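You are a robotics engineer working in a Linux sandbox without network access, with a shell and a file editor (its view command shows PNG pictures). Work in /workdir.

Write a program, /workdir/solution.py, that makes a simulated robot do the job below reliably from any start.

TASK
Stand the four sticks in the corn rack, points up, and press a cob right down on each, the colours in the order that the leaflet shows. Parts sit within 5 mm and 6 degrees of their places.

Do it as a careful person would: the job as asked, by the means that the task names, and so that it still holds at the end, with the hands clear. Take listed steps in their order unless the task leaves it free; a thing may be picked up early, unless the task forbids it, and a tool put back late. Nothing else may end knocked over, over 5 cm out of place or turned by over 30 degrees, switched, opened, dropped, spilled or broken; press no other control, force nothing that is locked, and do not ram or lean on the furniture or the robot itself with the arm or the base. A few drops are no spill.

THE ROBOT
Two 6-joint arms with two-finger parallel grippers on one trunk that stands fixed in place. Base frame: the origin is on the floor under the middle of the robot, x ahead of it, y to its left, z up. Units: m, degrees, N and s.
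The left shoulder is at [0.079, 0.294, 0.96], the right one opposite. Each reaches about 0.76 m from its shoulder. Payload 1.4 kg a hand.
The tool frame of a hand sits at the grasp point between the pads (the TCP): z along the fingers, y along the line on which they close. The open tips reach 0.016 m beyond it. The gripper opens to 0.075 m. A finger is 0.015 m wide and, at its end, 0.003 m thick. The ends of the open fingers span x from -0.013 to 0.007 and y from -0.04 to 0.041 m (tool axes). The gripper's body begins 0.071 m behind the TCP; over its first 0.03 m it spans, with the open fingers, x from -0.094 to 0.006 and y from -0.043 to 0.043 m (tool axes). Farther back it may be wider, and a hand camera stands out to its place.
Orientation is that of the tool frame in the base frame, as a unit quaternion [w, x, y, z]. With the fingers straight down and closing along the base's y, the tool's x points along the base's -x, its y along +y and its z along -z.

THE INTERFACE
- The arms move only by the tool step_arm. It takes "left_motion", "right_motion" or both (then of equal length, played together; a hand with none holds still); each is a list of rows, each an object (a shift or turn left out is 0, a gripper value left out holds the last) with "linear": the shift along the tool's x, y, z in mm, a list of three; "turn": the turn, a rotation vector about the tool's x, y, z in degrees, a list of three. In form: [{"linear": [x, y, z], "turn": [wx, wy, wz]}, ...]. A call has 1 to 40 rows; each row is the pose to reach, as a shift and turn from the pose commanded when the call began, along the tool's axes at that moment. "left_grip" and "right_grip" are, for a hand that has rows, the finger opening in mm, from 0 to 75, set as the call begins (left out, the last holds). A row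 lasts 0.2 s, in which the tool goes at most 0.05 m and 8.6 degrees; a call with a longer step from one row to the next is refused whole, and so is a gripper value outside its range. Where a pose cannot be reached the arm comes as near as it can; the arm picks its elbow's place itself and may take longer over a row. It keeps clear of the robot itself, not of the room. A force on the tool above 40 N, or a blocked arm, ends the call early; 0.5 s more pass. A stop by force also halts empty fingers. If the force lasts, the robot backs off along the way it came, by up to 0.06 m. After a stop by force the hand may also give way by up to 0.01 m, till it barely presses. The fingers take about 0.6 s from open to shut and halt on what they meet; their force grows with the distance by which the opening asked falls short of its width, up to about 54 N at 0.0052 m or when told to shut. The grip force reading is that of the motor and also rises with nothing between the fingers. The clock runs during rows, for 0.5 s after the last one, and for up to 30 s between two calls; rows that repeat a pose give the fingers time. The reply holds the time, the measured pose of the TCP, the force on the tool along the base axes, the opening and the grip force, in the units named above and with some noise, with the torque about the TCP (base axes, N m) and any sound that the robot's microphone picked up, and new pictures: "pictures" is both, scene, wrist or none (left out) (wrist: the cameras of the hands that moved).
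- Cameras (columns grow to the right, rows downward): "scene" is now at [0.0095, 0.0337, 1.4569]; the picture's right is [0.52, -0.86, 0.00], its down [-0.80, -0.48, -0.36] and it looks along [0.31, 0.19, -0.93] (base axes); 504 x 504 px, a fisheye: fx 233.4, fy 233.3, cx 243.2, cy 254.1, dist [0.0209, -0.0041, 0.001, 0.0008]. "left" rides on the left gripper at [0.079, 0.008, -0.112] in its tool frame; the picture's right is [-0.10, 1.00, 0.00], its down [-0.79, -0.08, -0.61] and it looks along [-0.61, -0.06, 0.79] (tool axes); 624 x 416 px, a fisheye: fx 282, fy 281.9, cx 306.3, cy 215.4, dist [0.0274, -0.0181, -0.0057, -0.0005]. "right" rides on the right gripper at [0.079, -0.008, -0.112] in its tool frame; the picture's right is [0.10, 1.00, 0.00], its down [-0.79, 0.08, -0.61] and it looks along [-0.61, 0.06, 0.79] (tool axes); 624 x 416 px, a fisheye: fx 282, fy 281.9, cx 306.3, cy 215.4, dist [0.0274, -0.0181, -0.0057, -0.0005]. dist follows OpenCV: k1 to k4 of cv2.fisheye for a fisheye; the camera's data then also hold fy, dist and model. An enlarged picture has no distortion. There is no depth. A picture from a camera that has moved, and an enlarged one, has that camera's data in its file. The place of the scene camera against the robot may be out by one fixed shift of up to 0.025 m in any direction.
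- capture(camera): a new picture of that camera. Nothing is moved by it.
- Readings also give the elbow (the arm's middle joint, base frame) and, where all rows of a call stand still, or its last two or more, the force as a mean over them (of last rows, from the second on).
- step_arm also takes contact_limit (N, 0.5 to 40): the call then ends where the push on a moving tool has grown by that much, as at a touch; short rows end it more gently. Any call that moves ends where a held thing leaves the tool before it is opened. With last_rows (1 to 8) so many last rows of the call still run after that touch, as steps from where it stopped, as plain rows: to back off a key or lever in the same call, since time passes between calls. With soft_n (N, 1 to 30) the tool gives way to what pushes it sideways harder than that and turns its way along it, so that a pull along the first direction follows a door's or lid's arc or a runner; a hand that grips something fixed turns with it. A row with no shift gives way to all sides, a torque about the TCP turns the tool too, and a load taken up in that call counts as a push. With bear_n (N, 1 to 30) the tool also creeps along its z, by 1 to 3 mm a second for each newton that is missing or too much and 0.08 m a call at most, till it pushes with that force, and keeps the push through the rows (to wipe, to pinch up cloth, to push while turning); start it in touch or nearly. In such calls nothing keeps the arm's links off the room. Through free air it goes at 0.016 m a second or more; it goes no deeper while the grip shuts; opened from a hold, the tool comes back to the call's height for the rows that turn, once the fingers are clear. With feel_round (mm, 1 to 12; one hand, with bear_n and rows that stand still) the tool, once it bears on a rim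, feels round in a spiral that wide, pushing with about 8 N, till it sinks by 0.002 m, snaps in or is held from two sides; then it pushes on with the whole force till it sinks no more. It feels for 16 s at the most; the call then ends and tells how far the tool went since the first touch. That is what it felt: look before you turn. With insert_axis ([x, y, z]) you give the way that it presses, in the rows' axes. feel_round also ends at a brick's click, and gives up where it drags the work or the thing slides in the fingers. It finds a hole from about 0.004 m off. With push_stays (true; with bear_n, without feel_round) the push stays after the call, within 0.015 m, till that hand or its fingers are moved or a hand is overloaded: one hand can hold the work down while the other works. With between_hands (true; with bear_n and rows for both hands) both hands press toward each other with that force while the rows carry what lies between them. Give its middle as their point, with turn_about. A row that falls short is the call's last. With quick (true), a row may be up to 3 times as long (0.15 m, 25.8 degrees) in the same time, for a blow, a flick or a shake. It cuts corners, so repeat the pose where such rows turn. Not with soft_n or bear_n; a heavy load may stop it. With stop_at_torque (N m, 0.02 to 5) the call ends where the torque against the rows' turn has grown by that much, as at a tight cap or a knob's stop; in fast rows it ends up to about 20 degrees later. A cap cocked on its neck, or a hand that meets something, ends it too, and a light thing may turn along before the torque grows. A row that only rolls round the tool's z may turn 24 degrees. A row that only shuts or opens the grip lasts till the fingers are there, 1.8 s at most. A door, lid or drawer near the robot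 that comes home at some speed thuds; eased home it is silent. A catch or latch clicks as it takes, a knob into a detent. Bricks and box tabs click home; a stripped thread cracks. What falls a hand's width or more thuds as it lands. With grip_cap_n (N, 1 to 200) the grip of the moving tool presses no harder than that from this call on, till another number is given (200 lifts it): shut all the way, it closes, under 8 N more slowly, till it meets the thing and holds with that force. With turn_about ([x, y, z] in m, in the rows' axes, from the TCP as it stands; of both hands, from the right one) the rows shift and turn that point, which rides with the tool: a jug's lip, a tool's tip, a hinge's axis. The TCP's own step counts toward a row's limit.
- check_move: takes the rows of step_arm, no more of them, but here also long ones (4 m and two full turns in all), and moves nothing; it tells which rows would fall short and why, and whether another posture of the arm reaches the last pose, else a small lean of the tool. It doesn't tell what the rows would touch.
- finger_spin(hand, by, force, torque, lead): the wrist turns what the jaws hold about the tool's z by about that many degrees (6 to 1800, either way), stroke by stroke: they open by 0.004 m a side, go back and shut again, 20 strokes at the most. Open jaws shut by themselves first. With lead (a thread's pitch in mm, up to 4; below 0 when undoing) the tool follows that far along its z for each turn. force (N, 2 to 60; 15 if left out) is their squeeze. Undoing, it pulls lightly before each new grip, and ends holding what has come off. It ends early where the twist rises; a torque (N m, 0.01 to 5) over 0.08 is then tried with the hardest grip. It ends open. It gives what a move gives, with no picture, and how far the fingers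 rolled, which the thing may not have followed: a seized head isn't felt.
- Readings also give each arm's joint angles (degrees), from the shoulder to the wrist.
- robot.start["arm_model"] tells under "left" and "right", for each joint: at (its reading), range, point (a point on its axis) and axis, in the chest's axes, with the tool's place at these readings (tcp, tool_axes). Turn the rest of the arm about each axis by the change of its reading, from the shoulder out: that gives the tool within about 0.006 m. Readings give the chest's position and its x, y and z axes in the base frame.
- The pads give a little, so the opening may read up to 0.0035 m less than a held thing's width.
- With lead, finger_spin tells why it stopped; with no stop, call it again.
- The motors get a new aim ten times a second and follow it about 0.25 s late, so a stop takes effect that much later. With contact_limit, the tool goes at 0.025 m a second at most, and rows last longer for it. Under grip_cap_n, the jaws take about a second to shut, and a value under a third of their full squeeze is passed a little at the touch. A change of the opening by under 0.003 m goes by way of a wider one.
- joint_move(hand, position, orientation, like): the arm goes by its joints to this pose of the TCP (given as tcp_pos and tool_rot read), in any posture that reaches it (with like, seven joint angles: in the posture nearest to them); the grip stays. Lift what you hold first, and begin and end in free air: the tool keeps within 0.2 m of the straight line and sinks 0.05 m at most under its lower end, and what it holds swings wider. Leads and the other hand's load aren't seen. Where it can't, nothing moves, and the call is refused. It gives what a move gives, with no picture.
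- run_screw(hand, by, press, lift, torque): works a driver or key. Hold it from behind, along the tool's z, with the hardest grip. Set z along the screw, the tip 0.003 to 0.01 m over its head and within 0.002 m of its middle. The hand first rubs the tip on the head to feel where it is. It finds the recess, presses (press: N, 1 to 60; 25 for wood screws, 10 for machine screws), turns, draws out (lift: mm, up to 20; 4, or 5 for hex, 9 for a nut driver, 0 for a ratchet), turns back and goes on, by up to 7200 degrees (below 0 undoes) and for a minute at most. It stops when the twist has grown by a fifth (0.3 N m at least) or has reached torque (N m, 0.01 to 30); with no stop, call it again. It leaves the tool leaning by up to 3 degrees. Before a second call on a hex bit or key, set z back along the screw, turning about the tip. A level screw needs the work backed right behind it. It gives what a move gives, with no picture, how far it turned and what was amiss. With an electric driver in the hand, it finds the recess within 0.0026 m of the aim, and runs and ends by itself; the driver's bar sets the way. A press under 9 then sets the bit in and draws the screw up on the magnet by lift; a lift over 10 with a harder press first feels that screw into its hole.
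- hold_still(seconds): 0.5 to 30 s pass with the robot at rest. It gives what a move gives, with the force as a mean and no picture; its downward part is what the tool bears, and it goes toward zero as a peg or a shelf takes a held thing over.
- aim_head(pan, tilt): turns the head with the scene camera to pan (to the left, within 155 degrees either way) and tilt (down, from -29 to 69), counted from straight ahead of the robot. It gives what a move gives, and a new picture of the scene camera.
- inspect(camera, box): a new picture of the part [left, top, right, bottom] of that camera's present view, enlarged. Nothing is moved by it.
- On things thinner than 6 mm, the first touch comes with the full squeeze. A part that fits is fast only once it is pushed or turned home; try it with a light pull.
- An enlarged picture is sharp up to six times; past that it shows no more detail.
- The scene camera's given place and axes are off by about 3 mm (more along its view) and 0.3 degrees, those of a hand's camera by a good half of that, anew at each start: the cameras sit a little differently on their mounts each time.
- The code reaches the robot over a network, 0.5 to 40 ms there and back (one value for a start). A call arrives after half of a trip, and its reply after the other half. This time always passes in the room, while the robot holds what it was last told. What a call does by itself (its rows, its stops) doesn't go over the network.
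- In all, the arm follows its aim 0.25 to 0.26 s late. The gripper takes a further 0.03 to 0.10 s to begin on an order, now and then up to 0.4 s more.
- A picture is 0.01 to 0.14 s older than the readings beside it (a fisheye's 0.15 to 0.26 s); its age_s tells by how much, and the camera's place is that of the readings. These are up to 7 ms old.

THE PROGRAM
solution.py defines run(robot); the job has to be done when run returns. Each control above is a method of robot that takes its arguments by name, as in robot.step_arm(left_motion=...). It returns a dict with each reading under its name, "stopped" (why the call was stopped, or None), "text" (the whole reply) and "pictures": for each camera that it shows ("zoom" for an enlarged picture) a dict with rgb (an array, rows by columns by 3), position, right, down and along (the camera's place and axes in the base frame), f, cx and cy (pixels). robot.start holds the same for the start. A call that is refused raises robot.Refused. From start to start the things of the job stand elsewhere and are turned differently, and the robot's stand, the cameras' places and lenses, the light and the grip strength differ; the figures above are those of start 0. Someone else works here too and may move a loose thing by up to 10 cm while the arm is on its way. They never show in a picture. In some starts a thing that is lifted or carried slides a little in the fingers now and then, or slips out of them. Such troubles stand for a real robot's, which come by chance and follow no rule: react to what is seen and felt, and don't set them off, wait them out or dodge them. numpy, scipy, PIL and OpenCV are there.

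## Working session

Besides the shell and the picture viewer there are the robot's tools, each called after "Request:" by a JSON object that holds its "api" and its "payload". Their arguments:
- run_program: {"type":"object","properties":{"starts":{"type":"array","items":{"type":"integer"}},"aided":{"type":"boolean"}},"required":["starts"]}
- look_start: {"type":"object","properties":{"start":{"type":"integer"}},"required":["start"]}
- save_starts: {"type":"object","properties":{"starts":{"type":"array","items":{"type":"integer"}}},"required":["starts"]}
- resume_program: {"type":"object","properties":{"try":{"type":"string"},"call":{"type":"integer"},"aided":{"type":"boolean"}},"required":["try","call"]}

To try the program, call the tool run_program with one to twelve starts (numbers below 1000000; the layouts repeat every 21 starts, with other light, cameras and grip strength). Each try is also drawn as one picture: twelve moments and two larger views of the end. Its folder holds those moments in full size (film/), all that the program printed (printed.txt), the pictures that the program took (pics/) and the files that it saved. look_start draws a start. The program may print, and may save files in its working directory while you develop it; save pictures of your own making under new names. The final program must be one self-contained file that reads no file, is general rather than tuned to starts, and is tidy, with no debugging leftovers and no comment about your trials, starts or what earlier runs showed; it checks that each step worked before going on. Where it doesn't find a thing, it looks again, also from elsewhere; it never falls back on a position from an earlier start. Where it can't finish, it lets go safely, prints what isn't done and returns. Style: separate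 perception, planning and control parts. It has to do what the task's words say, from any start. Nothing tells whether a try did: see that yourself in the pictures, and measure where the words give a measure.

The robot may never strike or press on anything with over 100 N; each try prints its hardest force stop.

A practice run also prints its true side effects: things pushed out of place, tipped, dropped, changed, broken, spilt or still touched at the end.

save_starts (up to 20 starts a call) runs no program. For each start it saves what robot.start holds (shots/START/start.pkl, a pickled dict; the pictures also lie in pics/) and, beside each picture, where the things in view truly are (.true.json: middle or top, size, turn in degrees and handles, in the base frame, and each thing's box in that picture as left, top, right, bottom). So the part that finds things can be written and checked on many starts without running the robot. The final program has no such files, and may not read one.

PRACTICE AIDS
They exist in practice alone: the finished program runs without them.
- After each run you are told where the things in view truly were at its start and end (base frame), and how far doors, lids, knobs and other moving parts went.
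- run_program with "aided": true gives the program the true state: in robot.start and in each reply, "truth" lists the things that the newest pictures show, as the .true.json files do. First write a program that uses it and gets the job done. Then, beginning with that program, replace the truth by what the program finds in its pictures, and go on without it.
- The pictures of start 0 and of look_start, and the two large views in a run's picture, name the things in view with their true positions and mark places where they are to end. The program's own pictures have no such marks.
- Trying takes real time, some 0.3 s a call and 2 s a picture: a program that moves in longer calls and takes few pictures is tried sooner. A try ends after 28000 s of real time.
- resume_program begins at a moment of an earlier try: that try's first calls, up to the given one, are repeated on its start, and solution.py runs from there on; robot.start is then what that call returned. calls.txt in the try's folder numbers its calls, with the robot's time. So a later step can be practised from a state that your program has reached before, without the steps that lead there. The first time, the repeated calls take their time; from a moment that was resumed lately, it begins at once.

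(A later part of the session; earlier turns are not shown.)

```bash
cd /workdir; for r in 045 046 047; do echo == $r; grep -E "RES" runs/${r}_start311/log.txt | cut -c1-190 | head -17; done; echo == 043; grep -vE "approach|fit0" runs/043_start311/log.txt | cut -c1-150 | head -40; cat dev/x_poke2.py | head -70
```

```text
== 045
811 1055s RES begin [-5. -5.] [5. 5.] [ 5. -5.] [-3. -1.]
835 1082s RES cornered 0 [-4. -6.] [5. 5.] [ 5. -6.] [-5. -3.]
859 1105s RES cornered 0 [-4. -6.] [5. 5.] [ 5. -6.] [-5. -5.]
876 1120s RES poked 0 -0.001 0.0145 left az -15 corr [-1.  -0.6  1.1] miss [ 1.2  1.7 -1.8] => [-0. -5.] [5. 5.] [ 5. -6.] [-5. -5.]
900 1143s RES cornered 0 [-3. -5.] [5. 5.] [ 5. -6.] [-5. -5.]
924 1165s RES cornered 0 [-4. -6.] [5. 6.] [ 5. -6.] [-5. -5.]
941 1181s RES poked 0 -0.001 0.0145 left az -15 corr [-0.9 -0.9  1. ] miss [-0.4  0.3 -1.1] => [-1. -1.] [5. 6.] [ 5. -6.] [-5. -5.]
963 1202s RES cornered 0 [-4. -4.] [5. 6.] [ 5. -6.] [-5. -5.]
987 1225s RES cornered 0 [-5. -6.] [5. 6.] [ 5. -6.] [-5. -5.]
1004 1240s RES poked 0 0.001 0.0145 left az -15 corr [-0.9 -1.4  1.1] miss [-0.2  0.4  1.7] => [-0. -6.] [5. 6.] [ 5. -6.] [-5. -5.]
1028 1264s RES cornered 0 [-4. -6.] [5. 6.] [ 5. -6.] [-5. -5.]
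1052 1287s RES cornered 0 [-5. -6.] [5. 6.] [ 5. -6.] [-5. -5.]
1069 1302s RES poked 0 -0.003 0.0145 left az -15 corr [-1.6 -1.2  1.2] miss [0.1 1.1 0.6] => [-4. -6.] [5. 6.] [ 5. -6.] [-5. -5.]
1093 1326s RES cornered 0 [-5. -6.] [5. 6.] [ 5. -6.] [-5. -5.]
1110 1342s RES poked 0 -0.001 0.0095 left az -15 corr [-1.  -1.2  1.1] miss [-0.1  0.9 -0.9] => [-4. -5.] [5. 6.] [ 5. -6.] [-5. -5.]
1134 1364s RES cornered 0 [-5. -5.] [5. 6.] [ 5. -6.] [-5. -5.]
1151 1380s RES poked 0 -0.001 0.03 left az -15 corr [-1.6 -1.6  1.1] miss [-1.1  0.   0.6] => [-0. -5.] [5. 6.] [ 5. -6.] [-5. -5.]
== 046
811 1055s RES begin [-5. -5.] [5. 5.] [ 5. -5.] [-3. -1.]
838 1085s RES 0 False l step [ 1.8 -2.3  8.8 -0.   3.1  0.8] miss [-0.4  0.1 -1.3  0.3 -0.1  0. ] w 43.8 F 16 t 1.2 
   RES     => [ 1. -5.] [5. 5.] [ 5. -6.] [-4. -2.]
870 1124s RES 1 False l step [ 3.9  7.5 -6.8  0.6 -2.3 -2.2] miss [-1.8 -1.7 -0.3  0.2 -0.3  0.2] w 43.3 F 14 t 1.1 
   RES     => [ 1. -5.] [4. 4.] [ 5. -6.] [-5. -2.]
894 1148s RES 2 False l step [ 0.7  7.6  8.9  0.3  2.7 -2.3] miss [-1.7 -0.6 -0.8 -0.1 -0.5 -0.2] w 42.6 F 15 t 1.2 
   RES     => [-0. -5.] [5. 5.] [-1. -6.] [-5. -3.]
926 1190s RES 3 False r step [ 1.7 -7.8  0.7 -0.   0.1  2.7] miss [ 0.   1.4 -0.7  0.1  0.3 -0.1] w 43.4 F 16 t 1.1 
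   RES     => [-1. -5.] [5. 5.] [-2. -6.] [1. 2.]
958 1229s RES 0 True l step [ 1.6 -0.   6.8 -0.   2.2  0. ] miss [-0.7  1.  -0.8 -0.  -0.  -0.6] w 43.8 F 16 t 1.1 
   RES     => [-5. -5.] [5. 5.] [-2. -6.] [1. 3.]
979 1252s RES 1 True l step [ 3.6  0.  -6.9 -0.  -2.3 -0. ] miss [-2.3 -0.5  1.1  0.1 -0.  -0.1] w 43.3 F 16 t 2.1 
   RES     => [-5. -5.] [-1.  5.] [-2. -6.] [1. 4.]
1002 1275s RES 2 True l step [ 0.5 -0.   8.9  0.   2.7 -0. ] miss [-2.2  0.3 -0.4  0.1 -0.5 -0. ] w 42.7 F 11 t 1.6 
   RES     => [-5. -5.] [-2.  6.] [-0. -5.] [1. 5.]
1032 1312s RES 3 True r step [ 1.5  0.  -4.4 -0.  -1.7  0. ] miss [ 0.9  1.5  0.5  0.1  0.4 -0.1] w 43.5 F 17 t 1.3 
   RES     => [-5. -5.] [-2.  6.] [ 1. -6.] [-4. -2.]
== 047
811 1055s RES begin [-5. -5.] [5. 5.] [ 5. -5.] [-3. -1.]
838 1086s RES 0 l step [ 1.9 -2.  11.9 -0.   3.3  0.9] miss [-1.6  0.7 -1.4  0.3 -0.3 -0.4] w 43.3 F 16 t 1.1 
   RES     => [0. 3.] [5. 5.] [ 5. -6.] [-4. -2.]
870 1128s RES 2 l step [ 0.5  9.  11.7  0.3  2.9 -2.4] miss [ 0.1 -1.  -1.2 -0.  -0.   0.2] w 42.9 F 11 t 1.3 
   RES     => [-5.  3.] [5. 5.] [-2.  3.] [-5. -2.]
898 1158s RES 1 l step [ 4.8  8.8 -9.5  0.7 -2.4 -2.3] miss [-1.8 -1.5  0.4 -0.  -0.3  0.1] w 43.1 F 15 t 1.2 
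   RES     => [-5.  4.] [-1. -1.] [-3.  4.] [-5. -2.]
926 1190s RES 0 l step [  1.9 -10.9  -3.2   0.   -0.5   3.1] miss [-2.2  1.   0.  -0.3 -0.2  0.4] w 43.6 F 15 t 1.3 
   RES     => [ 2. -2.] [-1. -3.] [-3.  5.] [-5. -3.]
952 1223s RES 2 l step [  3.3  -6.6 -10.   -0.2  -2.4   1.5] miss [-1.9  1.4  1.  -0.1 -0.  -0.1] w 42.8 F 11 t 1.1 
   RES     => [ 2. -3.] [-2. -3.] [1. 5.] [-5. -3.]
986 1268s RES 3 r step [  1.8 -10.3   2.5  -0.    0.1   2.9] miss [-3.2  1.6  0.4 -0.4 -0.5  0.3] w 43.3 F 15 t 1.1 
   RES     => [ 2. -4.] [-2. -4.] [1. 6.] [2. 3.]
1017 1309s RES 2 l step [  3.5  -2.  -11.2  -0.1  -2.9   0.4] miss [-1.5  1.4  1.7  0.3 -0.  -0.3] w 42.8 F 10 t 1.1 
   RES     => [ 3. -4.] [-2. -5.] [ 1. -2.] [2. 3.]
1045 1337s RES 1 l step [-1.2  0.8 10.5 -0.   2.4  0.1] miss [-0.5 -0.9 -0.8  0.2 -0.1  0.2] w 43.6 F 15 t 1.2 
   RES     => [ 3. -5.] [-3.  3.] [ 2. -2.] [2. 4.]
== 043
811 1055s   1054.90 start 0.00 -0.00 w 64.5 TRUE [-5.  5.]3 [ 5. -5.]3 [-5. -5.]3 [-1.  3.]1
815 1061s   1060.70 stand-off -0.00 0.00 w 64.5 TRUE [-5.  5.]3 [ 5. -5.]3 [-5. -5.]3 [-1.  3.]1
820 1065s   1065.00 round it 0.00 0.00 w 64.5 TRUE [-5.  5.]3 [ 5. -5.]3 [-5. -5.]3 [-1.  3.]1
822 1066s   1066.10 idle 0.00 0.00 w 64.5 TRUE [-5.  5.]3 [ 5. -5.]3 [-5. -5.]3 [-1.  3.]1
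824 1069s   1069.40 pinched -0.16 0.03 w 43.6 TRUE [-5.  4.]3 [ 5. -5.]3 [-6. -5.]3 [-2.  4.]2
826 1070s   1070.50 held -0.37 0.08 w 43.6 TRUE [-5.  4.]3 [ 5. -5.]3 [-6. -5.]3 [-2.  4.]2
828 1072s   1071.60 held -0.55 0.08 w 43.6 TRUE [-5.  4.]3 [ 5. -5.]3 [-6. -5.]3 [-2.  5.]2
830 1073s   1072.70 held -0.58 0.07 w 43.6 TRUE [-5.  4.]3 [ 5. -5.]3 [-6. -5.]3 [-2.  5.]2
832 1074s   1073.70 held -0.56 0.08 w 43.6 TRUE [-5.  4.]3 [ 5. -5.]3 [-6. -5.]3 [-2.  5.]2
834 1075s   1074.70 opened -0.56 0.08 w 63.4 TRUE [-5.  5.]3 [ 5. -5.]3 [-6. -5.]3 [-2.  5.]2
836 1076s   1075.80 free -0.56 0.08 w 63.4 TRUE [-5.  5.]3 [ 5. -5.]3 [-6. -5.]3 [-2.  5.]2
838 1077s   1076.80 free -0.56 0.08 w 63.4 TRUE [-5.  5.]3 [ 5. -5.]3 [-6. -5.]3 [-2.  5.]2
840 1078s   1077.90 free -0.56 0.08 w 63.4 TRUE [-5.  5.]3 [ 5. -5.]3 [-6. -5.]3 [-2.  5.]2
842 1079s   1079.00 free -0.56 0.08 w 63.4 TRUE [-5.  5.]3 [ 5. -5.]3 [-6. -5.]3 [-2.  5.]2
844 1080s   1080.00 free -0.56 0.08 w 63.4 TRUE [-5.  5.]3 [ 5. -5.]3 [-6. -5.]3 [-2.  5.]2
846 1081s   1081.10 free -0.56 0.08 w 63.4 TRUE [-5.  5.]3 [ 5. -5.]3 [-6. -5.]3 [-2.  5.]2
848 1082s   1082.20 free -0.56 0.08 w 63.4 TRUE [-5.  5.]3 [ 5. -5.]3 [-6. -5.]3 [-2.  5.]2
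850 1083s   1083.30 free -0.56 0.08 w 63.4 TRUE [-5.  5.]3 [ 5. -5.]3 [-6. -5.]3 [-2.  5.]2
852 1086s   1086.40 pinched -0.54 0.08 w 43.4 TRUE [-5.  4.]3 [ 5. -5.]3 [-6. -5.]3 [-3.  5.]2
854 1087s   1087.40 opened -0.54 0.08 w 63.5 TRUE [-5.  5.]3 [ 5. -5.]3 [-6. -5.]3 [-3.  5.]2
856 1088s   1088.50 free -0.53 0.08 w 63.5 TRUE [-5.  5.]3 [ 5. -5.]3 [-6. -5.]3 [-3.  5.]2
858 1090s   1089.60 free -0.54 0.08 w 63.5 TRUE [-5.  5.]3 [ 5. -5.]3 [-6. -5.]3 [-3.  5.]2
860 1091s   1090.60 free -0.53 0.08 w 63.5 TRUE [-5.  5.]3 [ 5. -5.]3 [-6. -5.]3 [-3.  5.]2
862 1092s   1091.70 free -0.53 0.08 w 63.5 TRUE [-5.  5.]3 [ 5. -5.]3 [-6. -5.]3 [-3.  5.]2
864 1093s   1092.80 free -0.53 0.08 w 63.5 TRUE [-5.  5.]3 [ 5. -5.]3 [-6. -5.]3 [-3.  5.]2
866 1094s   1093.90 free -0.53 0.08 w 63.5 TRUE [-5.  5.]3 [ 5. -5.]3 [-6. -5.]3 [-3.  5.]2
868 1096s   1096.10 pinched 10 -0.52 0.08 w 43.5 TRUE [-5.  4.]3 [ 5. -5.]3 [-6. -5.]3 [-3.  5.]3
870 1097s   1097.00 opened -0.52 0.08 w 64.4 TRUE [-5.  5.]3 [ 5. -5.]3 [-6. -5.]3 [-3.  5.]3
872 1098s   1098.10 free -0.52 0.08 w 64.4 TRUE [-5.  5.]3 [ 5. -5.]3 [-6. -5.]3 [-3.  5.]3
874 1099s   1099.20 free -0.52 0.08 w 64.4 TRUE [-5.  5.]3 [ 5. -5.]3 [-6. -5.]3 [-3.  5.]3
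876 1100s   1100.20 free -0.53 0.08 w 64.4 TRUE [-5.  5.]3 [ 5. -5.]3 [-6. -5.]3 [-3.  5.]3
878 1101s   1101.30 free -0.53 0.08 w 64.4 TRUE [-5.  5.]3 [ 5. -5.]3 [-6. -5.]3 [-3.  5.]3
880 1102s   1102.40 free -0.52 0.08 w 64.4 TRUE [-5.  5.]3 [ 5. -5.]3 [-6. -5.]3 [-3.  5.]3
882 1104s   1103.50 free -0.52 0.08 w 64.4 TRUE [-5.  5.]3 [ 5. -5.]3 [-6. -5.]3 [-3.  5.]3
882 1104s end, real 117s
def gather(job, number, lean, goal):
    hand = job.take_hold(COB, number); body = job.body; seat = body.load[hand].seat
    move = inverse(tilted(job, number, lean)) @ tilted(job, number, goal)
    spin = pose_of(np.zeros(3), (inverse(body.held(hand).pose) @ tilted(job, number, lean))[:3, :3])
    tool = body.pose(hand) @ seat @ spin @ move @ inverse(spin) @ inverse(seat)
    job.site.glide(hand, shifted(tool, -0.001 * Z), stride=0.003)
    job.let_go(hand)
def poke2(job, number, lean, beyond, bias, stride=0.0145, runup=0.028):
    body, site = job.body, job.site
    part, stick = site.placed[COB, number], site.placed[STICK, number]; leaning = replace(part, pose=tilted(job, number, lean))
    s = np.where(lean < 0, -1.0, 1.0) * [1, 1, 0]; a = np.minimum(np.abs(lean), 0.0054); flip = a > 0.003
    d = np.where(flip, -s * (a + (a - 0.003) / 3.34), 0); reach = np.linalg.norm(d)
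    way = unit(np.where(flip, d, 0.2 * reach * s))
    if flip[:2].all(): way = turn(2, bias * DEG * np.sign(way[0])) @ way
    way = site.rack[:3, :3] @ way
    hand, tool = plan_poke(site.room(without=[part, stick]), part, way)
    stop = shifted(tool, (leaning.middle - part.middle) * [1, 1, 0] + way * (reach + beyond)); start = shifted(stop, -runup * way)
    if np.abs(body.joints(OTHER[hand]) - PARK[OTHER[hand]]).max() > 0.05: site.park(OTHER[hand])
    body.grip(hand, 0.0)
    site.go(hand, solve_joints(hand, shifted(start, -0.02 * way)))
    body.approach(hand, start, way, 0.002)
    view = body.look(hand, leaning.ends, margin=0.15)
    fit = Fit([view], [Guess(leaning, pose_doubt(0.0002, 0.1 * DEG, 0.0))], site.hidden)
    frame = fit.frame(hand); corr = (frame @ stop)[:3, 3] - stop[:3, 3]; stop = frame @ stop
    body.approach(hand, shifted(stop, -runup * way), way, 0.001)
    shift = stop[:3, 3] - body.pose(hand)[:3, 3]
    body.feed(hand, shift * [1, 1, 0], stride=stride)
    across = np.cross(Z, way); miss = body.pose(hand)[:3, 3] - stop[:3, 3]
    site.glide(hand, shifted(body.pose(hand), -0.04 * way))
    B = np.array([way, across, Z])
    return '%s way %.0f az %.0f corr %s miss %s' % (hand[0], np.arctan2(way[1], way[0]) / DEG, np.arctan2(tool[1, 2], tool[0, 2]) / DEG, B @ corr * 1000, B @ miss * 1000)
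```

Request:
{"api": "run_program", "payload": {"starts": [1012,1013,1014,1015,1016,1017,1018,1019,1020,1021,1034,1038], "aided": false}}

```text
start 1012: the program ran to its end; ended at 858 s after 862 calls; force stops 0; side effects: none; picture: runs/053_start1012/film.png
truly, at the start (base frame, m): corn rack middle [0.699, 0.167, 0.762], turned -90.0 degrees; corn stick middle [0.56, -0.087, 0.759], turned -106.0 degrees; corn stick middle [0.551, -0.12, 0.759], turned -106.0 degrees; corn stick middle [0.541, -0.153, 0.759], turned -106.0 degrees; corn stick middle [0.532, -0.185, 0.759], turned -106.0 degrees; yellow corn cob middle [0.515, 0.175, 0.765], turned -88.0 degrees; purple corn cob middle [0.51, 0.329, 0.765], turned -88.0 degrees; white corn cob middle [0.518, 0.098, 0.765], turned -88.0 degrees; red corn cob middle [0.513, 0.252, 0.765], turned -88.0 degrees; cob tray middle [0.514, 0.213, 0.747], turned -88.0 degrees; stick rest middle [0.543, -0.136, 0.748], turned -106.0 degrees
truly, at the end (base frame, m): corn rack middle [0.699, 0.167, 0.762], turned -90.0 degrees; corn stick middle [0.698, 0.274, 0.812], turned -36.0 degrees; corn stick middle [0.697, 0.204, 0.812], turned -39.0 degrees; corn stick middle [0.697, 0.131, 0.812], turned -54.0 degrees; corn stick middle [0.698, 0.063, 0.812], turned 12.0 degrees; yellow corn cob middle [0.694, 0.278, 0.912], turned -95.0 degrees; purple corn cob middle [0.694, 0.208, 0.912], turned -57.0 degrees; white corn cob middle [0.693, 0.128, 0.912], turned -83.0 degrees; red corn cob middle [0.697, 0.065, 0.912], turned -66.0 degrees; stick rest middle [0.543, -0.136, 0.748], turned -106.0 degrees; cob tray middle [0.514, 0.213, 0.747], turned -88.0 degrees

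start 1013: the program ran to its end; ended at 938 s after 948 calls; force stops 0; side effects: none; picture: runs/053_start1013/film.png
truly, at the start (base frame, m): corn rack middle [0.721, 0.19, 0.762], turned 166.0 degrees; corn stick middle [0.439, -0.013, 0.759], turned -86.0 degrees; corn stick middle [0.441, -0.046, 0.759], turned -86.0 degrees; corn stick middle [0.443, -0.08, 0.759], turned -86.0 degrees; corn stick middle [0.446, -0.114, 0.759], turned -86.0 degrees; yellow corn cob middle [0.449, 0.195, 0.765], turned -89.0 degrees; purple corn cob middle [0.446, 0.349, 0.765], turned -89.0 degrees; white corn cob middle [0.45, 0.118, 0.765], turned -89.0 degrees; red corn cob middle [0.448, 0.272, 0.765], turned -89.0 degrees; cob tray middle [0.448, 0.233, 0.747], turned -89.0 degrees; stick rest middle [0.439, -0.064, 0.748], turned -86.0 degrees
truly, at the end (base frame, m): corn rack middle [0.718, 0.191, 0.762], turned 166.0 degrees; corn stick middle [0.618, 0.218, 0.812], turned -33.0 degrees; corn stick middle [0.822, 0.167, 0.812], turned 40.0 degrees; corn stick middle [0.75, 0.182, 0.812], turned -31.0 degrees; corn stick middle [0.686, 0.201, 0.812], turned 4.0 degrees; yellow corn cob middle [0.826, 0.169, 0.912], turned -58.0 degrees; purple corn cob middle [0.745, 0.18, 0.912], turned -87.0 degrees; white corn cob middle [0.691, 0.203, 0.912], turned -97.0 degrees; red corn cob middle [0.623, 0.22, 0.912], turned -97.0 degrees; cob tray middle [0.448, 0.233, 0.747], turned -89.0 degrees; stick rest middle [0.439, -0.064, 0.748], turned -86.0 degrees

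start 1014: the program ran to its end; ended at 905 s after 918 calls; force stops 0; side effects: none; picture: runs/053_start1014/film.png
truly, at the start (base frame, m): corn rack middle [0.7, 0.03, 0.762], turned -90.0 degrees; corn stick middle [0.475, -0.125, 0.759], turned -100.0 degrees; corn stick middle [0.469, -0.158, 0.759], turned -100.0 degrees; corn stick middle [0.463, -0.192, 0.759], turned -100.0 degrees; corn stick middle [0.457, -0.225, 0.759], turned -100.0 degrees; yellow corn cob middle [0.526, 0.08, 0.765], turned -92.0 degrees; purple corn cob middle [0.531, 0.234, 0.765], turned -92.0 degrees; white corn cob middle [0.523, 0.003, 0.765], turned -92.0 degrees; red corn cob middle [0.529, 0.157, 0.765], turned -92.0 degrees; stick rest middle [0.463, -0.175, 0.748], turned -100.0 degrees; cob tray middle [0.527, 0.119, 0.747], turned -92.0 degrees
truly, at the end (base frame, m): corn rack middle [0.7, 0.03, 0.762], turned -90.0 degrees; corn stick middle [0.702, 0.133, 0.812], turned -53.0 degrees; corn stick middle [0.698, 0.066, 0.812], turned 7.0 degrees; corn stick middle [0.699, -0.004, 0.812], turned 0.0 degrees; corn stick middle [0.7, -0.074, 0.812], turned -88.0 degrees; yellow corn cob middle [0.706, 0.13, 0.912], turned -153.0 degrees; purple corn cob middle [0.695, 0.07, 0.912], turned -79.0 degrees; white corn cob middle [0.695, 0.0, 0.912], turned -76.0 degrees; red corn cob middle [0.7, -0.073, 0.912], turned -92.0 degrees; stick rest middle [0.463, -0.175, 0.748], turned -100.0 degrees

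start 1015: the program ran to its end; ended at 835 s after 824 calls; force stops 0; side effects: none; picture: runs/053_start1015/film.png
truly, at the start (base frame, m): corn rack middle [0.582, 0.124, 0.762], turned -84.0 degrees; corn stick middle [0.408, -0.084, 0.759], turned -72.0 degrees; corn stick middle [0.419, -0.116, 0.759], turned -72.0 degrees; corn stick middle [0.429, -0.149, 0.759], turned -72.0 degrees; corn stick middle [0.439, -0.181, 0.759], turned -72.0 degrees; yellow corn cob middle [0.396, 0.182, 0.765], turned -89.0 degrees; purple corn cob middle [0.394, 0.336, 0.765], turned -89.0 degrees; white corn cob middle [0.397, 0.105, 0.765], turned -89.0 degrees; red corn cob middle [0.395, 0.259, 0.765], turned -89.0 degrees; cob tray middle [0.395, 0.221, 0.747], turned -89.0 degrees; stick rest middle [0.421, -0.133, 0.748], turned -72.0 degrees
truly, at the end (base frame, m): corn rack middle [0.582, 0.124, 0.762], turned -84.0 degrees; corn stick middle [0.573, 0.227, 0.812], turned -51.0 degrees; corn stick middle [0.576, 0.157, 0.812], turned -47.0 degrees; corn stick middle [0.584, 0.088, 0.812], turned -60.0 degrees; corn stick middle [0.593, 0.018, 0.812], turned -26.0 degrees; yellow corn cob middle [0.577, 0.225, 0.912], turned -91.0 degrees; purple corn cob middle [0.573, 0.154, 0.912], turned -67.0 degrees; white corn cob middle [0.582, 0.084, 0.912], turned -64.0 degrees; red corn cob middle [0.595, 0.016, 0.912], turned -61.0 degrees; stick rest middle [0.421, -0.133, 0.748], turned -72.0 degrees; cob tray middle [0.395, 0.22, 0.747], turned -89.0 degrees
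cob 2: the purple cob has slipped out of the left hand

start 1016: the program ran to its end; ended at 754 s after 778 calls; force stops 0; side effects: none; picture: runs/053_start1016/film.png
truly, at the start (base frame, m): corn rack middle [0.638, 0.178, 0.762], turned -85.0 degrees; corn stick middle [0.465, -0.06, 0.759], turned -91.0 degrees; corn stick middle [0.464, -0.094, 0.759], turned -91.0 degrees; corn stick middle [0.463, -0.128, 0.759], turned -91.0 degrees; corn stick middle [0.463, -0.162, 0.759], turned -91.0 degrees; yellow corn cob middle [0.446, 0.203, 0.765], turned -91.0 degrees; purple corn cob middle [0.45, 0.357, 0.765], turned -91.0 degrees; white corn cob middle [0.445, 0.126, 0.765], turned -91.0 degrees; red corn cob middle [0.448, 0.28, 0.765], turned -91.0 degrees; stick rest middle [0.461, -0.111, 0.748], turned -91.0 degrees; cob tray middle [0.447, 0.242, 0.747], turned -91.0 degrees
truly, at the end (base frame, m): corn rack middle [0.638, 0.178, 0.762], turned -85.0 degrees; corn stick middle [0.629, 0.284, 0.812], turned -31.0 degrees; corn stick middle [0.633, 0.211, 0.812], turned -38.0 degrees; corn stick middle [0.64, 0.141, 0.812], turned -44.0 degrees; corn stick middle [0.65, 0.074, 0.812], turned -52.0 degrees; yellow corn cob middle [0.632, 0.289, 0.912], turned -98.0 degrees; purple corn cob middle [0.63, 0.207, 0.912], turned -45.0 degrees; white corn cob middle [0.637, 0.138, 0.912], turned -52.0 degrees; red corn cob middle [0.653, 0.076, 0.912], turned -75.0 degrees; stick rest middle [0.461, -0.111, 0.748], turned -91.0 degrees; cob tray middle [0.447, 0.242, 0.747], turned -91.0 degrees

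start 1017: the program ran to its end; ended at 1029 s after 1030 calls; force stops 0; side effects: none; picture: runs/053_start1017/film.png
truly, at the start (base frame, m): corn rack middle [0.743, -0.081, 0.762], turned -89.0 degrees; corn stick middle [0.555, -0.226, 0.759], turned -107.0 degrees; corn stick middle [0.545, -0.258, 0.759], turned -107.0 degrees; corn stick middle [0.534, -0.291, 0.759], turned -107.0 degrees; corn stick middle [0.524, -0.323, 0.759], turned -107.0 degrees; yellow corn cob middle [0.562, -0.005, 0.765], turned -89.0 degrees; purple corn cob middle [0.558, 0.149, 0.765], turned -89.0 degrees; white corn cob middle [0.564, -0.082, 0.765], turned -89.0 degrees; red corn cob middle [0.56, 0.072, 0.765], turned -89.0 degrees; stick rest middle [0.537, -0.274, 0.748], turned -107.0 degrees; cob tray middle [0.561, 0.034, 0.747], turned -89.0 degrees
truly, at the end (base frame, m): corn rack middle [0.743, -0.081, 0.762], turned -89.0 degrees; corn stick middle [0.74, 0.025, 0.812], turned -5.0 degrees; corn stick middle [0.74, -0.045, 0.812], turned -53.0 degrees; corn stick middle [0.742, -0.115, 0.812], turned -82.0 degrees; corn stick middle [0.744, -0.185, 0.812], turned -95.0 degrees; yellow corn cob middle [0.736, 0.029, 0.912], turned -13.0 degrees; purple corn cob middle [0.736, -0.042, 0.912], turned 166.0 degrees; white corn cob middle [0.738, -0.111, 0.912], turned -78.0 degrees; red corn cob middle [0.743, -0.183, 0.912], turned -179.0 degrees; stick rest middle [0.536, -0.274, 0.748], turned -108.0 degrees

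start 1018: the program ran to its end; ended at 833 s after 857 calls; force stops 0; side effects: none; picture: runs/053_start1018/film.png
truly, at the start (base frame, m): corn rack middle [0.7, -0.041, 0.762], turned -89.0 degrees; corn stick middle [0.549, -0.209, 0.759], turned -77.0 degrees; corn stick middle [0.557, -0.243, 0.759], turned -77.0 degrees; corn stick middle [0.565, -0.276, 0.759], turned -77.0 degrees; corn stick middle [0.573, -0.309, 0.759], turned -77.0 degrees; yellow corn cob middle [0.525, 0.012, 0.765], turned -88.0 degrees; purple corn cob middle [0.519, 0.166, 0.765], turned -88.0 degrees; white corn cob middle [0.527, -0.065, 0.765], turned -88.0 degrees; red corn cob middle [0.522, 0.089, 0.765], turned -88.0 degrees
truly, at the end (base frame, m): corn rack middle [0.7, -0.041, 0.762], turned -89.0 degrees; corn stick middle [0.698, 0.065, 0.812], turned -17.0 degrees; corn stick middle [0.701, -0.005, 0.812], turned -24.0 degrees; corn stick middle [0.699, -0.075, 0.812], turned -69.0 degrees; corn stick middle [0.7, -0.147, 0.812], turned -93.0 degrees; yellow corn cob middle [0.697, 0.068, 0.912], turned -137.0 degrees; purple corn cob middle [0.705, -0.004, 0.912], turned -84.0 degrees; white corn cob middle [0.696, -0.071, 0.912], turned -67.0 degrees; red corn cob middle [0.698, -0.146, 0.912], turned -150.0 degrees; stick rest middle [0.558, -0.26, 0.748], turned -77.0 degrees

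start 1019: the program ran to its end; ended at 790 s after 791 calls; force stops 0; side effects: none; picture: runs/053_start1019/film.png
truly, at the start (base frame, m): corn rack middle [0.6, 0.13, 0.762], turned -90.0 degrees; corn stick middle [0.463, -0.05, 0.759], turned -93.0 degrees; corn stick middle [0.461, -0.083, 0.759], turned -93.0 degrees; corn stick middle [0.459, -0.117, 0.759], turned -93.0 degrees; corn stick middle [0.457, -0.151, 0.759], turned -93.0 degrees; yellow corn cob middle [0.412, 0.192, 0.765], turned -96.0 degrees; purple corn cob middle [0.428, 0.345, 0.765], turned -96.0 degrees; white corn cob middle [0.404, 0.115, 0.765], turned -96.0 degrees; red corn cob middle [0.42, 0.268, 0.765], turned -96.0 degrees; cob tray middle [0.416, 0.23, 0.747], turned -96.0 degrees; stick rest middle [0.457, -0.1, 0.748], turned -93.0 degrees
truly, at the end (base frame, m): corn rack middle [0.6, 0.13, 0.762], turned -90.0 degrees; corn stick middle [0.602, 0.233, 0.812], turned -45.0 degrees; corn stick middle [0.598, 0.163, 0.812], turned -47.0 degrees; corn stick middle [0.599, 0.093, 0.812], turned -60.0 degrees; corn stick middle [0.601, 0.026, 0.812], turned -67.0 degrees; yellow corn cob middle [0.605, 0.23, 0.912], turned -91.0 degrees; purple corn cob middle [0.595, 0.16, 0.912], turned -84.0 degrees; white corn cob middle [0.596, 0.09, 0.912], turned -67.0 degrees; red corn cob middle [0.605, 0.026, 0.912], turned -66.0 degrees; cob tray middle [0.416, 0.23, 0.747], turned -96.0 degrees; stick rest middle [0.457, -0.1, 0.748], turned -93.0 degrees

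start 1020: the program ran to its end; ended at 1485 s after 1570 calls; force stops 35, the hardest at 40 N; side effects: none; picture: runs/053_start1020/film.png
truly, at the start (base frame, m): corn rack middle [0.7, 0.03, 0.762], turned -90.0 degrees; corn stick middle [0.559, -0.146, 0.759], turned -82.0 degrees; corn stick middle [0.564, -0.18, 0.759], turned -82.0 degrees; corn stick middle [0.568, -0.213, 0.759], turned -82.0 degrees; corn stick middle [0.573, -0.247, 0.759], turned -82.0 degrees; yellow corn cob middle [0.519, 0.056, 0.765], turned -83.0 degrees; purple corn cob middle [0.5, 0.209, 0.765], turned -83.0 degrees; white corn cob middle [0.529, -0.02, 0.765], turned -83.0 degrees; red corn cob middle [0.51, 0.133, 0.765], turned -83.0 degrees; cob tray middle [0.515, 0.095, 0.747], turned -83.0 degrees
truly, at the end (base frame, m): corn rack middle [0.7, 0.03, 0.762], turned -90.0 degrees; corn stick middle [0.698, 0.133, 0.812], turned -54.0 degrees; corn stick middle [0.701, 0.063, 0.812], turned 0.0 degrees; corn stick middle [0.699, -0.004, 0.812], turned -36.0 degrees; corn stick middle [0.699, -0.076, 0.812], turned -73.0 degrees; yellow corn cob middle [0.694, 0.13, 0.912], turned -103.0 degrees; purple corn cob middle [0.705, 0.059, 0.912], turned -64.0 degrees; white corn cob middle [0.695, 0.0, 0.912], turned -73.0 degrees; red corn cob middle [0.698, -0.076, 0.912], turned -154.0 degrees; stick rest middle [0.563, -0.197, 0.748], turned -82.0 degrees
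cob 4: the red cob cannot be lined up
cob 4: the red cob cannot be lined up
cob 4: the red cob cannot be lined up
cob 4: the red cob cannot be lined up
cob 4: the red cob cannot be lined up

start 1021: the program ran to its end; ended at 846 s after 853 calls; force stops 0; side effects: none; picture: runs/053_start1021/film.png
truly, at the start (base frame, m): corn rack middle [0.7, 0.13, 0.762], turned -90.0 degrees; corn stick middle [0.537, -0.104, 0.759], turned -69.0 degrees; corn stick middle [0.549, -0.136, 0.759], turned -69.0 degrees; corn stick middle [0.561, -0.168, 0.759], turned -69.0 degrees; corn stick middle [0.573, -0.199, 0.759], turned -69.0 degrees; yellow corn cob middle [0.516, 0.167, 0.765], turned -94.0 degrees; purple corn cob middle [0.527, 0.32, 0.765], turned -94.0 degrees; white corn cob middle [0.511, 0.09, 0.765], turned -94.0 degrees; red corn cob middle [0.522, 0.243, 0.765], turned -94.0 degrees; cob tray middle [0.519, 0.205, 0.747], turned -94.0 degrees; stick rest middle [0.552, -0.153, 0.748], turned -69.0 degrees
truly, at the end (base frame, m): corn rack middle [0.7, 0.13, 0.762], turned -90.0 degrees; corn stick middle [0.701, 0.237, 0.812], turned -36.0 degrees; corn stick middle [0.702, 0.164, 0.812], turned -52.0 degrees; corn stick middle [0.699, 0.094, 0.812], turned -14.0 degrees; corn stick middle [0.699, 0.023, 0.812], turned -37.0 degrees; yellow corn cob middle [0.705, 0.241, 0.912], turned -108.0 degrees; purple corn cob middle [0.706, 0.16, 0.912], turned -83.0 degrees; white corn cob middle [0.697, 0.09, 0.912], turned 18.0 degrees; red corn cob middle [0.699, 0.019, 0.912], turned -81.0 degrees; stick rest middle [0.552, -0.153, 0.748], turned -69.0 degrees; cob tray middle [0.524, 0.206, 0.747], turned -93.0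 degrees
cob 3: the white cob has slipped out of the left hand
cob 3: the white cob is not where it was

start 1034: the program ran to its end; ended at 2485 s after 2266 calls; force stops 0; side effects: none; picture: runs/053_start1034/film.png
truly, at the start (base frame, m): corn rack middle [0.721, 0.19, 0.762], turned 166.0 degrees; corn stick middle [0.439, -0.013, 0.759], turned -86.0 degrees; corn stick middle [0.441, -0.046, 0.759], turned -86.0 degrees; corn stick middle [0.443, -0.08, 0.759], turned -86.0 degrees; corn stick middle [0.446, -0.114, 0.759], turned -86.0 degrees; yellow corn cob middle [0.449, 0.195, 0.765], turned -89.0 degrees; purple corn cob middle [0.446, 0.349, 0.765], turned -89.0 degrees; white corn cob middle [0.45, 0.118, 0.765], turned -89.0 degrees; red corn cob middle [0.448, 0.272, 0.765], turned -89.0 degrees; cob tray middle [0.448, 0.233, 0.747], turned -89.0 degrees; stick rest middle [0.439, -0.064, 0.748], turned -86.0 degrees
truly, at the end (base frame, m): corn rack middle [0.696, 0.262, 0.762], turned 150.0 degrees; corn stick middle [0.604, 0.314, 0.812], turned -50.0 degrees; corn stick middle [0.788, 0.21, 0.812], turned 13.0 degrees; corn stick middle [0.726, 0.245, 0.812], turned -37.0 degrees; corn stick middle [0.61, 0.208, 0.743], turned -120.0 degrees; yellow corn cob middle [0.449, 0.195, 0.765], turned -89.0 degrees; purple corn cob middle [0.446, 0.349, 0.765], turned -89.0 degrees; white corn cob middle [0.45, 0.118, 0.765], turned -89.0 degrees; red corn cob middle [0.447, 0.272, 0.765], turned -89.0 degrees; cob tray middle [0.448, 0.233, 0.747], turned -89.0 degrees; stick rest middle [0.439, -0.064, 0.748], turned -86.0 degrees
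stick 3: the stick has slipped out of the left hand
stick 3: the stick cannot be lined up
stick 3: the stick cannot be lined up
stick 3: the stick cannot be lined up
stick 3: the stick cannot be lined up
stick 3: the stick cannot be lined up
stick 3: the stick cannot be lined up
stick 3: the stick cannot be lined up
stick 3: the stick cannot be lined up
stick 3: the stick cannot be lined up
stick 3: the stick cannot be lined up
stick 3: the stick cannot be lined up
not done: stick 3
not done: cob 1
not done: cob 2
not done: cob 3
not done: cob 4

start 1038: the program ran to its end; ended at 1074 s after 1088 calls; force stops 0; side effects: none; picture: runs/053_start1038/film.png
truly, at the start (base frame, m): corn rack middle [0.743, -0.081, 0.762], turned -89.0 degrees; corn stick middle [0.555, -0.226, 0.759], turned -107.0 degrees; corn stick middle [0.545, -0.258, 0.759], turned -107.0 degrees; corn stick middle [0.534, -0.291, 0.759], turned -107.0 degrees; corn stick middle [0.524, -0.323, 0.759], turned -107.0 degrees; yellow corn cob middle [0.562, -0.005, 0.765], turned -89.0 degrees; purple corn cob middle [0.558, 0.149, 0.765], turned -89.0 degrees; white corn cob middle [0.564, -0.082, 0.765], turned -89.0 degrees; red corn cob middle [0.56, 0.072, 0.765], turned -89.0 degrees; cob tray middle [0.561, 0.034, 0.747], turned -89.0 degrees; stick rest middle [0.537, -0.274, 0.748], turned -107.0 degrees
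truly, at the end (base frame, m): corn rack middle [0.743, -0.081, 0.762], turned -89.0 degrees; corn stick middle [0.74, 0.026, 0.812], turned -35.0 degrees; corn stick middle [0.741, -0.048, 0.812], turned -44.0 degrees; corn stick middle [0.742, -0.118, 0.812], turned -64.0 degrees; corn stick middle [0.743, -0.187, 0.812], turned -103.0 degrees; yellow corn cob middle [0.736, 0.029, 0.912], turned -15.0 degrees; purple corn cob middle [0.737, -0.051, 0.912], turned -175.0 degrees; white corn cob middle [0.739, -0.121, 0.912], turned -80.0 degrees; red corn cob middle [0.741, -0.19, 0.912], turned 162.0 degrees; stick rest middle [0.537, -0.274, 0.748], turned -107.0 degrees
cob 4: the red cob is not where it was
```

View /workdir/runs/053_start1034/film.png

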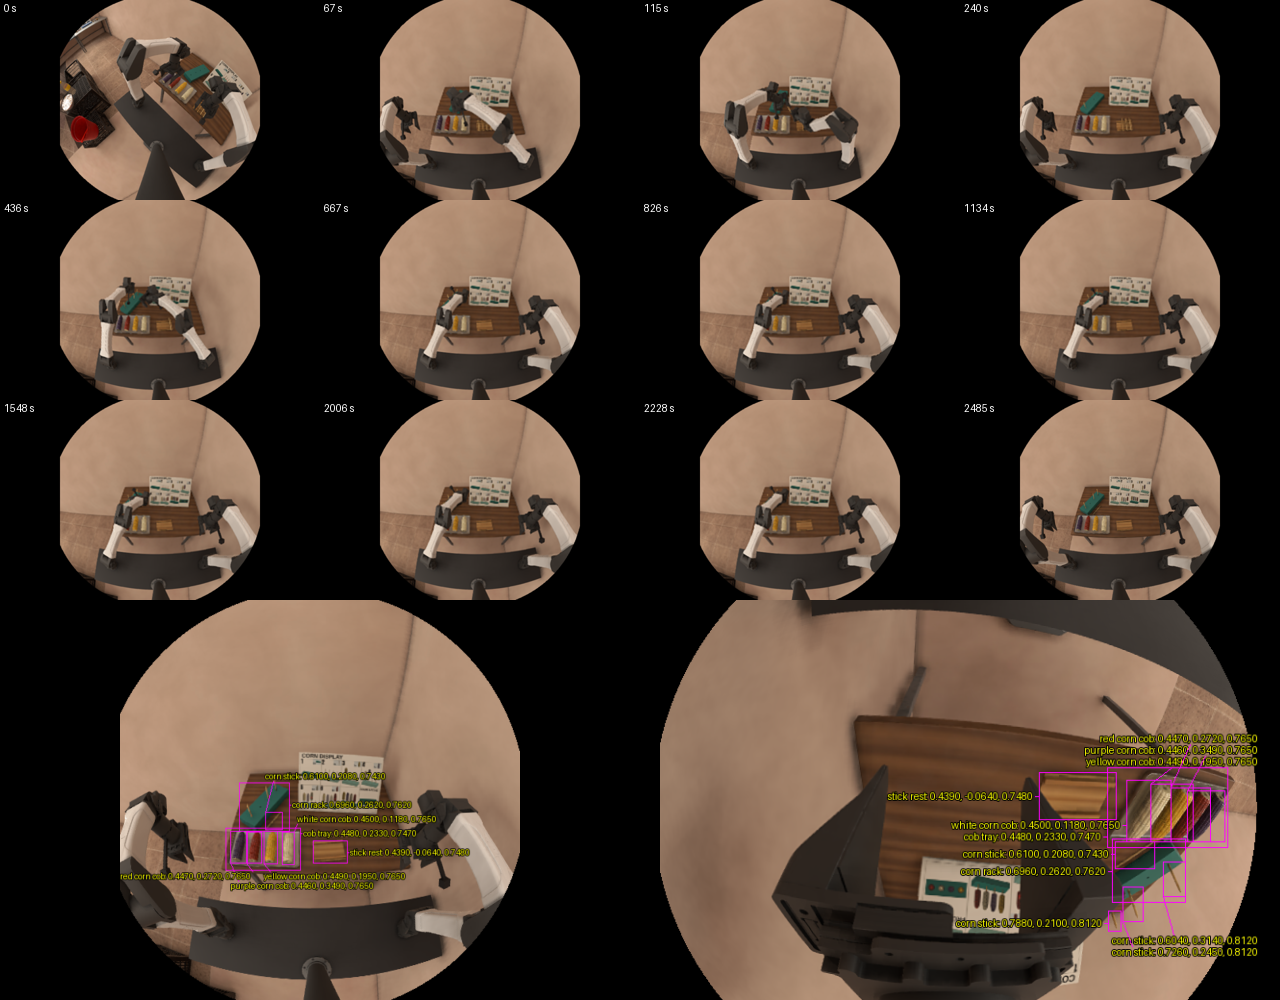

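View /workdir/runs/053_start1020/film.png

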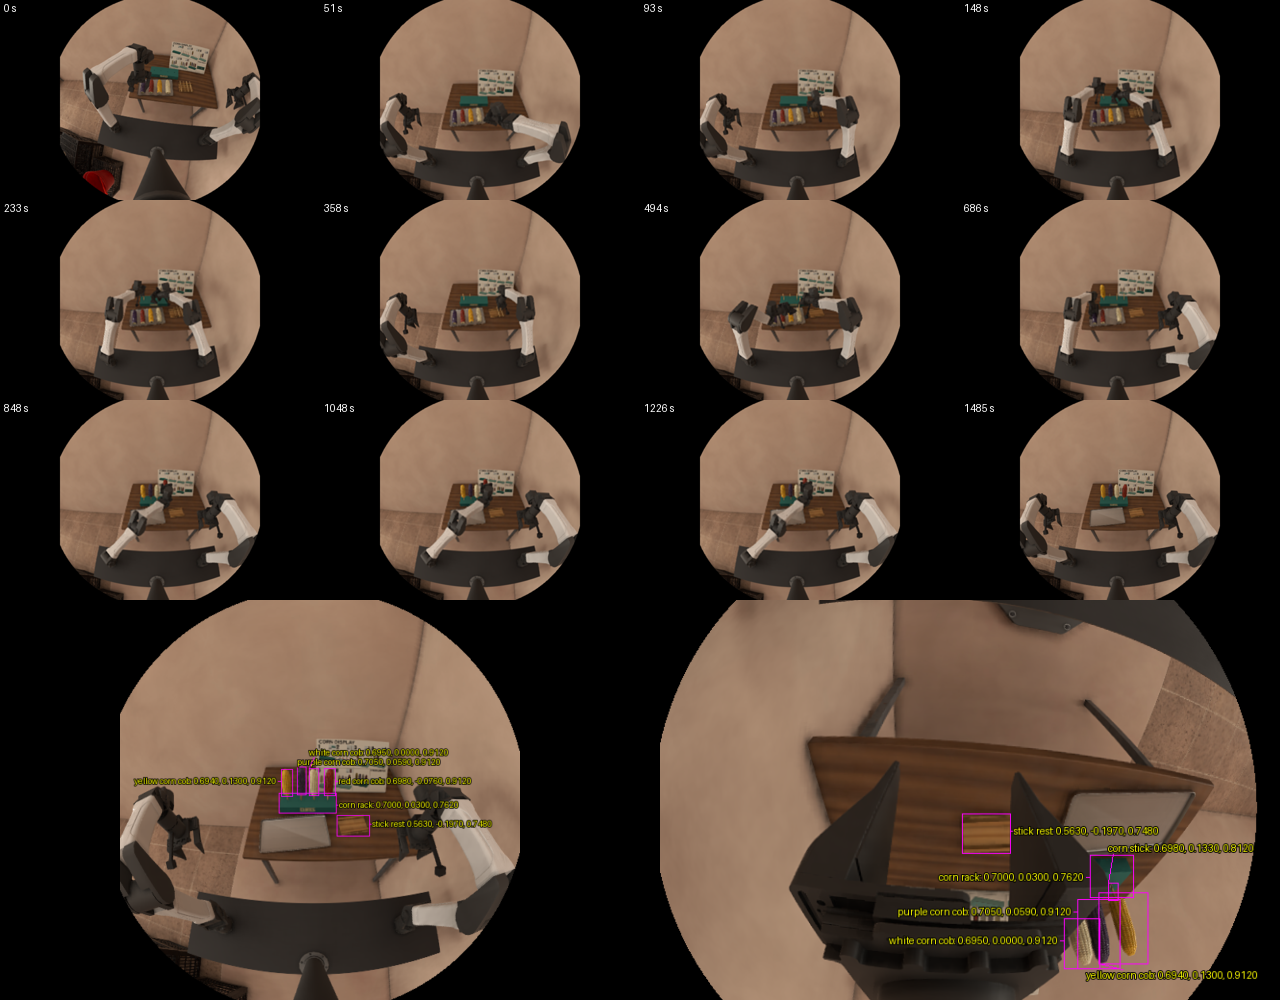

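```bash
cd /workdir/runs; ls 053_start1020 053_start1020/film; ls 053_start1020/pics | wc -l; ls 053_start1020/pics | tail -4; sed -n '800,804p' 053_start1020/calls.txt | cut -c1-250; grep -n -i "stop" 053_start1020/calls.txt | cut -c1-200 | head -8; cat ../dev/mont.py ../dev/lastpics.py
```

```text
053_start1020:
calls.txt
film
film.png
pics
printed.txt
solution.py

053_start1020/film:
00_0s.png
01_51s.png
02_93s.png
03_148s.png
04_233s.png
05_358s.png
06_494s.png
07_686s.png
08_848s.png
09_1048s.png
10_1226s.png
11_1485s.png
734
996_zoom.json
996_zoom.png
997_zoom.json
997_zoom.png
800 790.7 s hold_still
801 790.7 s inspect
802 790.8 s inspect
803 792.2 s check_move
804 794.3 s step_arm
import sys
from PIL import Image, ImageDraw
def mont(files,out='/workdir/pics/m1.png',cols=3,size=504):
    rows=(len(files)+cols-1)//cols
    W=Image.new('RGB',(size*cols,size*rows))
    for i,f in enumerate(files):
        im=Image.open(f).convert('RGB'); k=size/max(im.size); im=im.resize((int(im.size[0]*k),int(im.size[1]*k)),Image.LANCZOS)
        ImageDraw.Draw(im).text((3,3),f.split('/')[-1],fill=(0,255,255))
        W.paste(im,((i%cols)*size,(i//cols)*size))
    W.save(out)
if __name__=='__main__':
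    mont(sys.argv[3:],cols=int(sys.argv[1]),size=int(sys.argv[2]))
import json,glob,sys,numpy as np
from PIL import Image
# lastpics.py run hand|scene n [skip]
d=sorted(glob.glob('/workdir/runs/*%s'%sys.argv[1]))[-1]
key=lambda f:int(f.split('/')[-1].split('_')[0])
fs=[f for f in sorted(glob.glob(d+'/pics/*zoom.json'),key=key) if (json.load(open(f))['position'][2]<1.35)==(sys.argv[2]=='hand') or sys.argv[2]=='all']
n=int(sys.argv[3]); skip=int(sys.argv[4]) if len(sys.argv)>4 else 0
fs=fs[len(fs)-n-skip:len(fs)-skip]; print([key(f) for f in fs])
c=4 if n>6 else 3; s=1560//c; W=Image.new('RGB',(1560,s*((n+c-1)//c)))
for i,f in enumerate(fs):
    im=Image.open(f[:-4]+'png').convert('RGB'); im.thumbnail((s,s)); W.paste(im,(s*(i%c),s*(i//c)))
W.save('/workdir/pics/m1.png')
```

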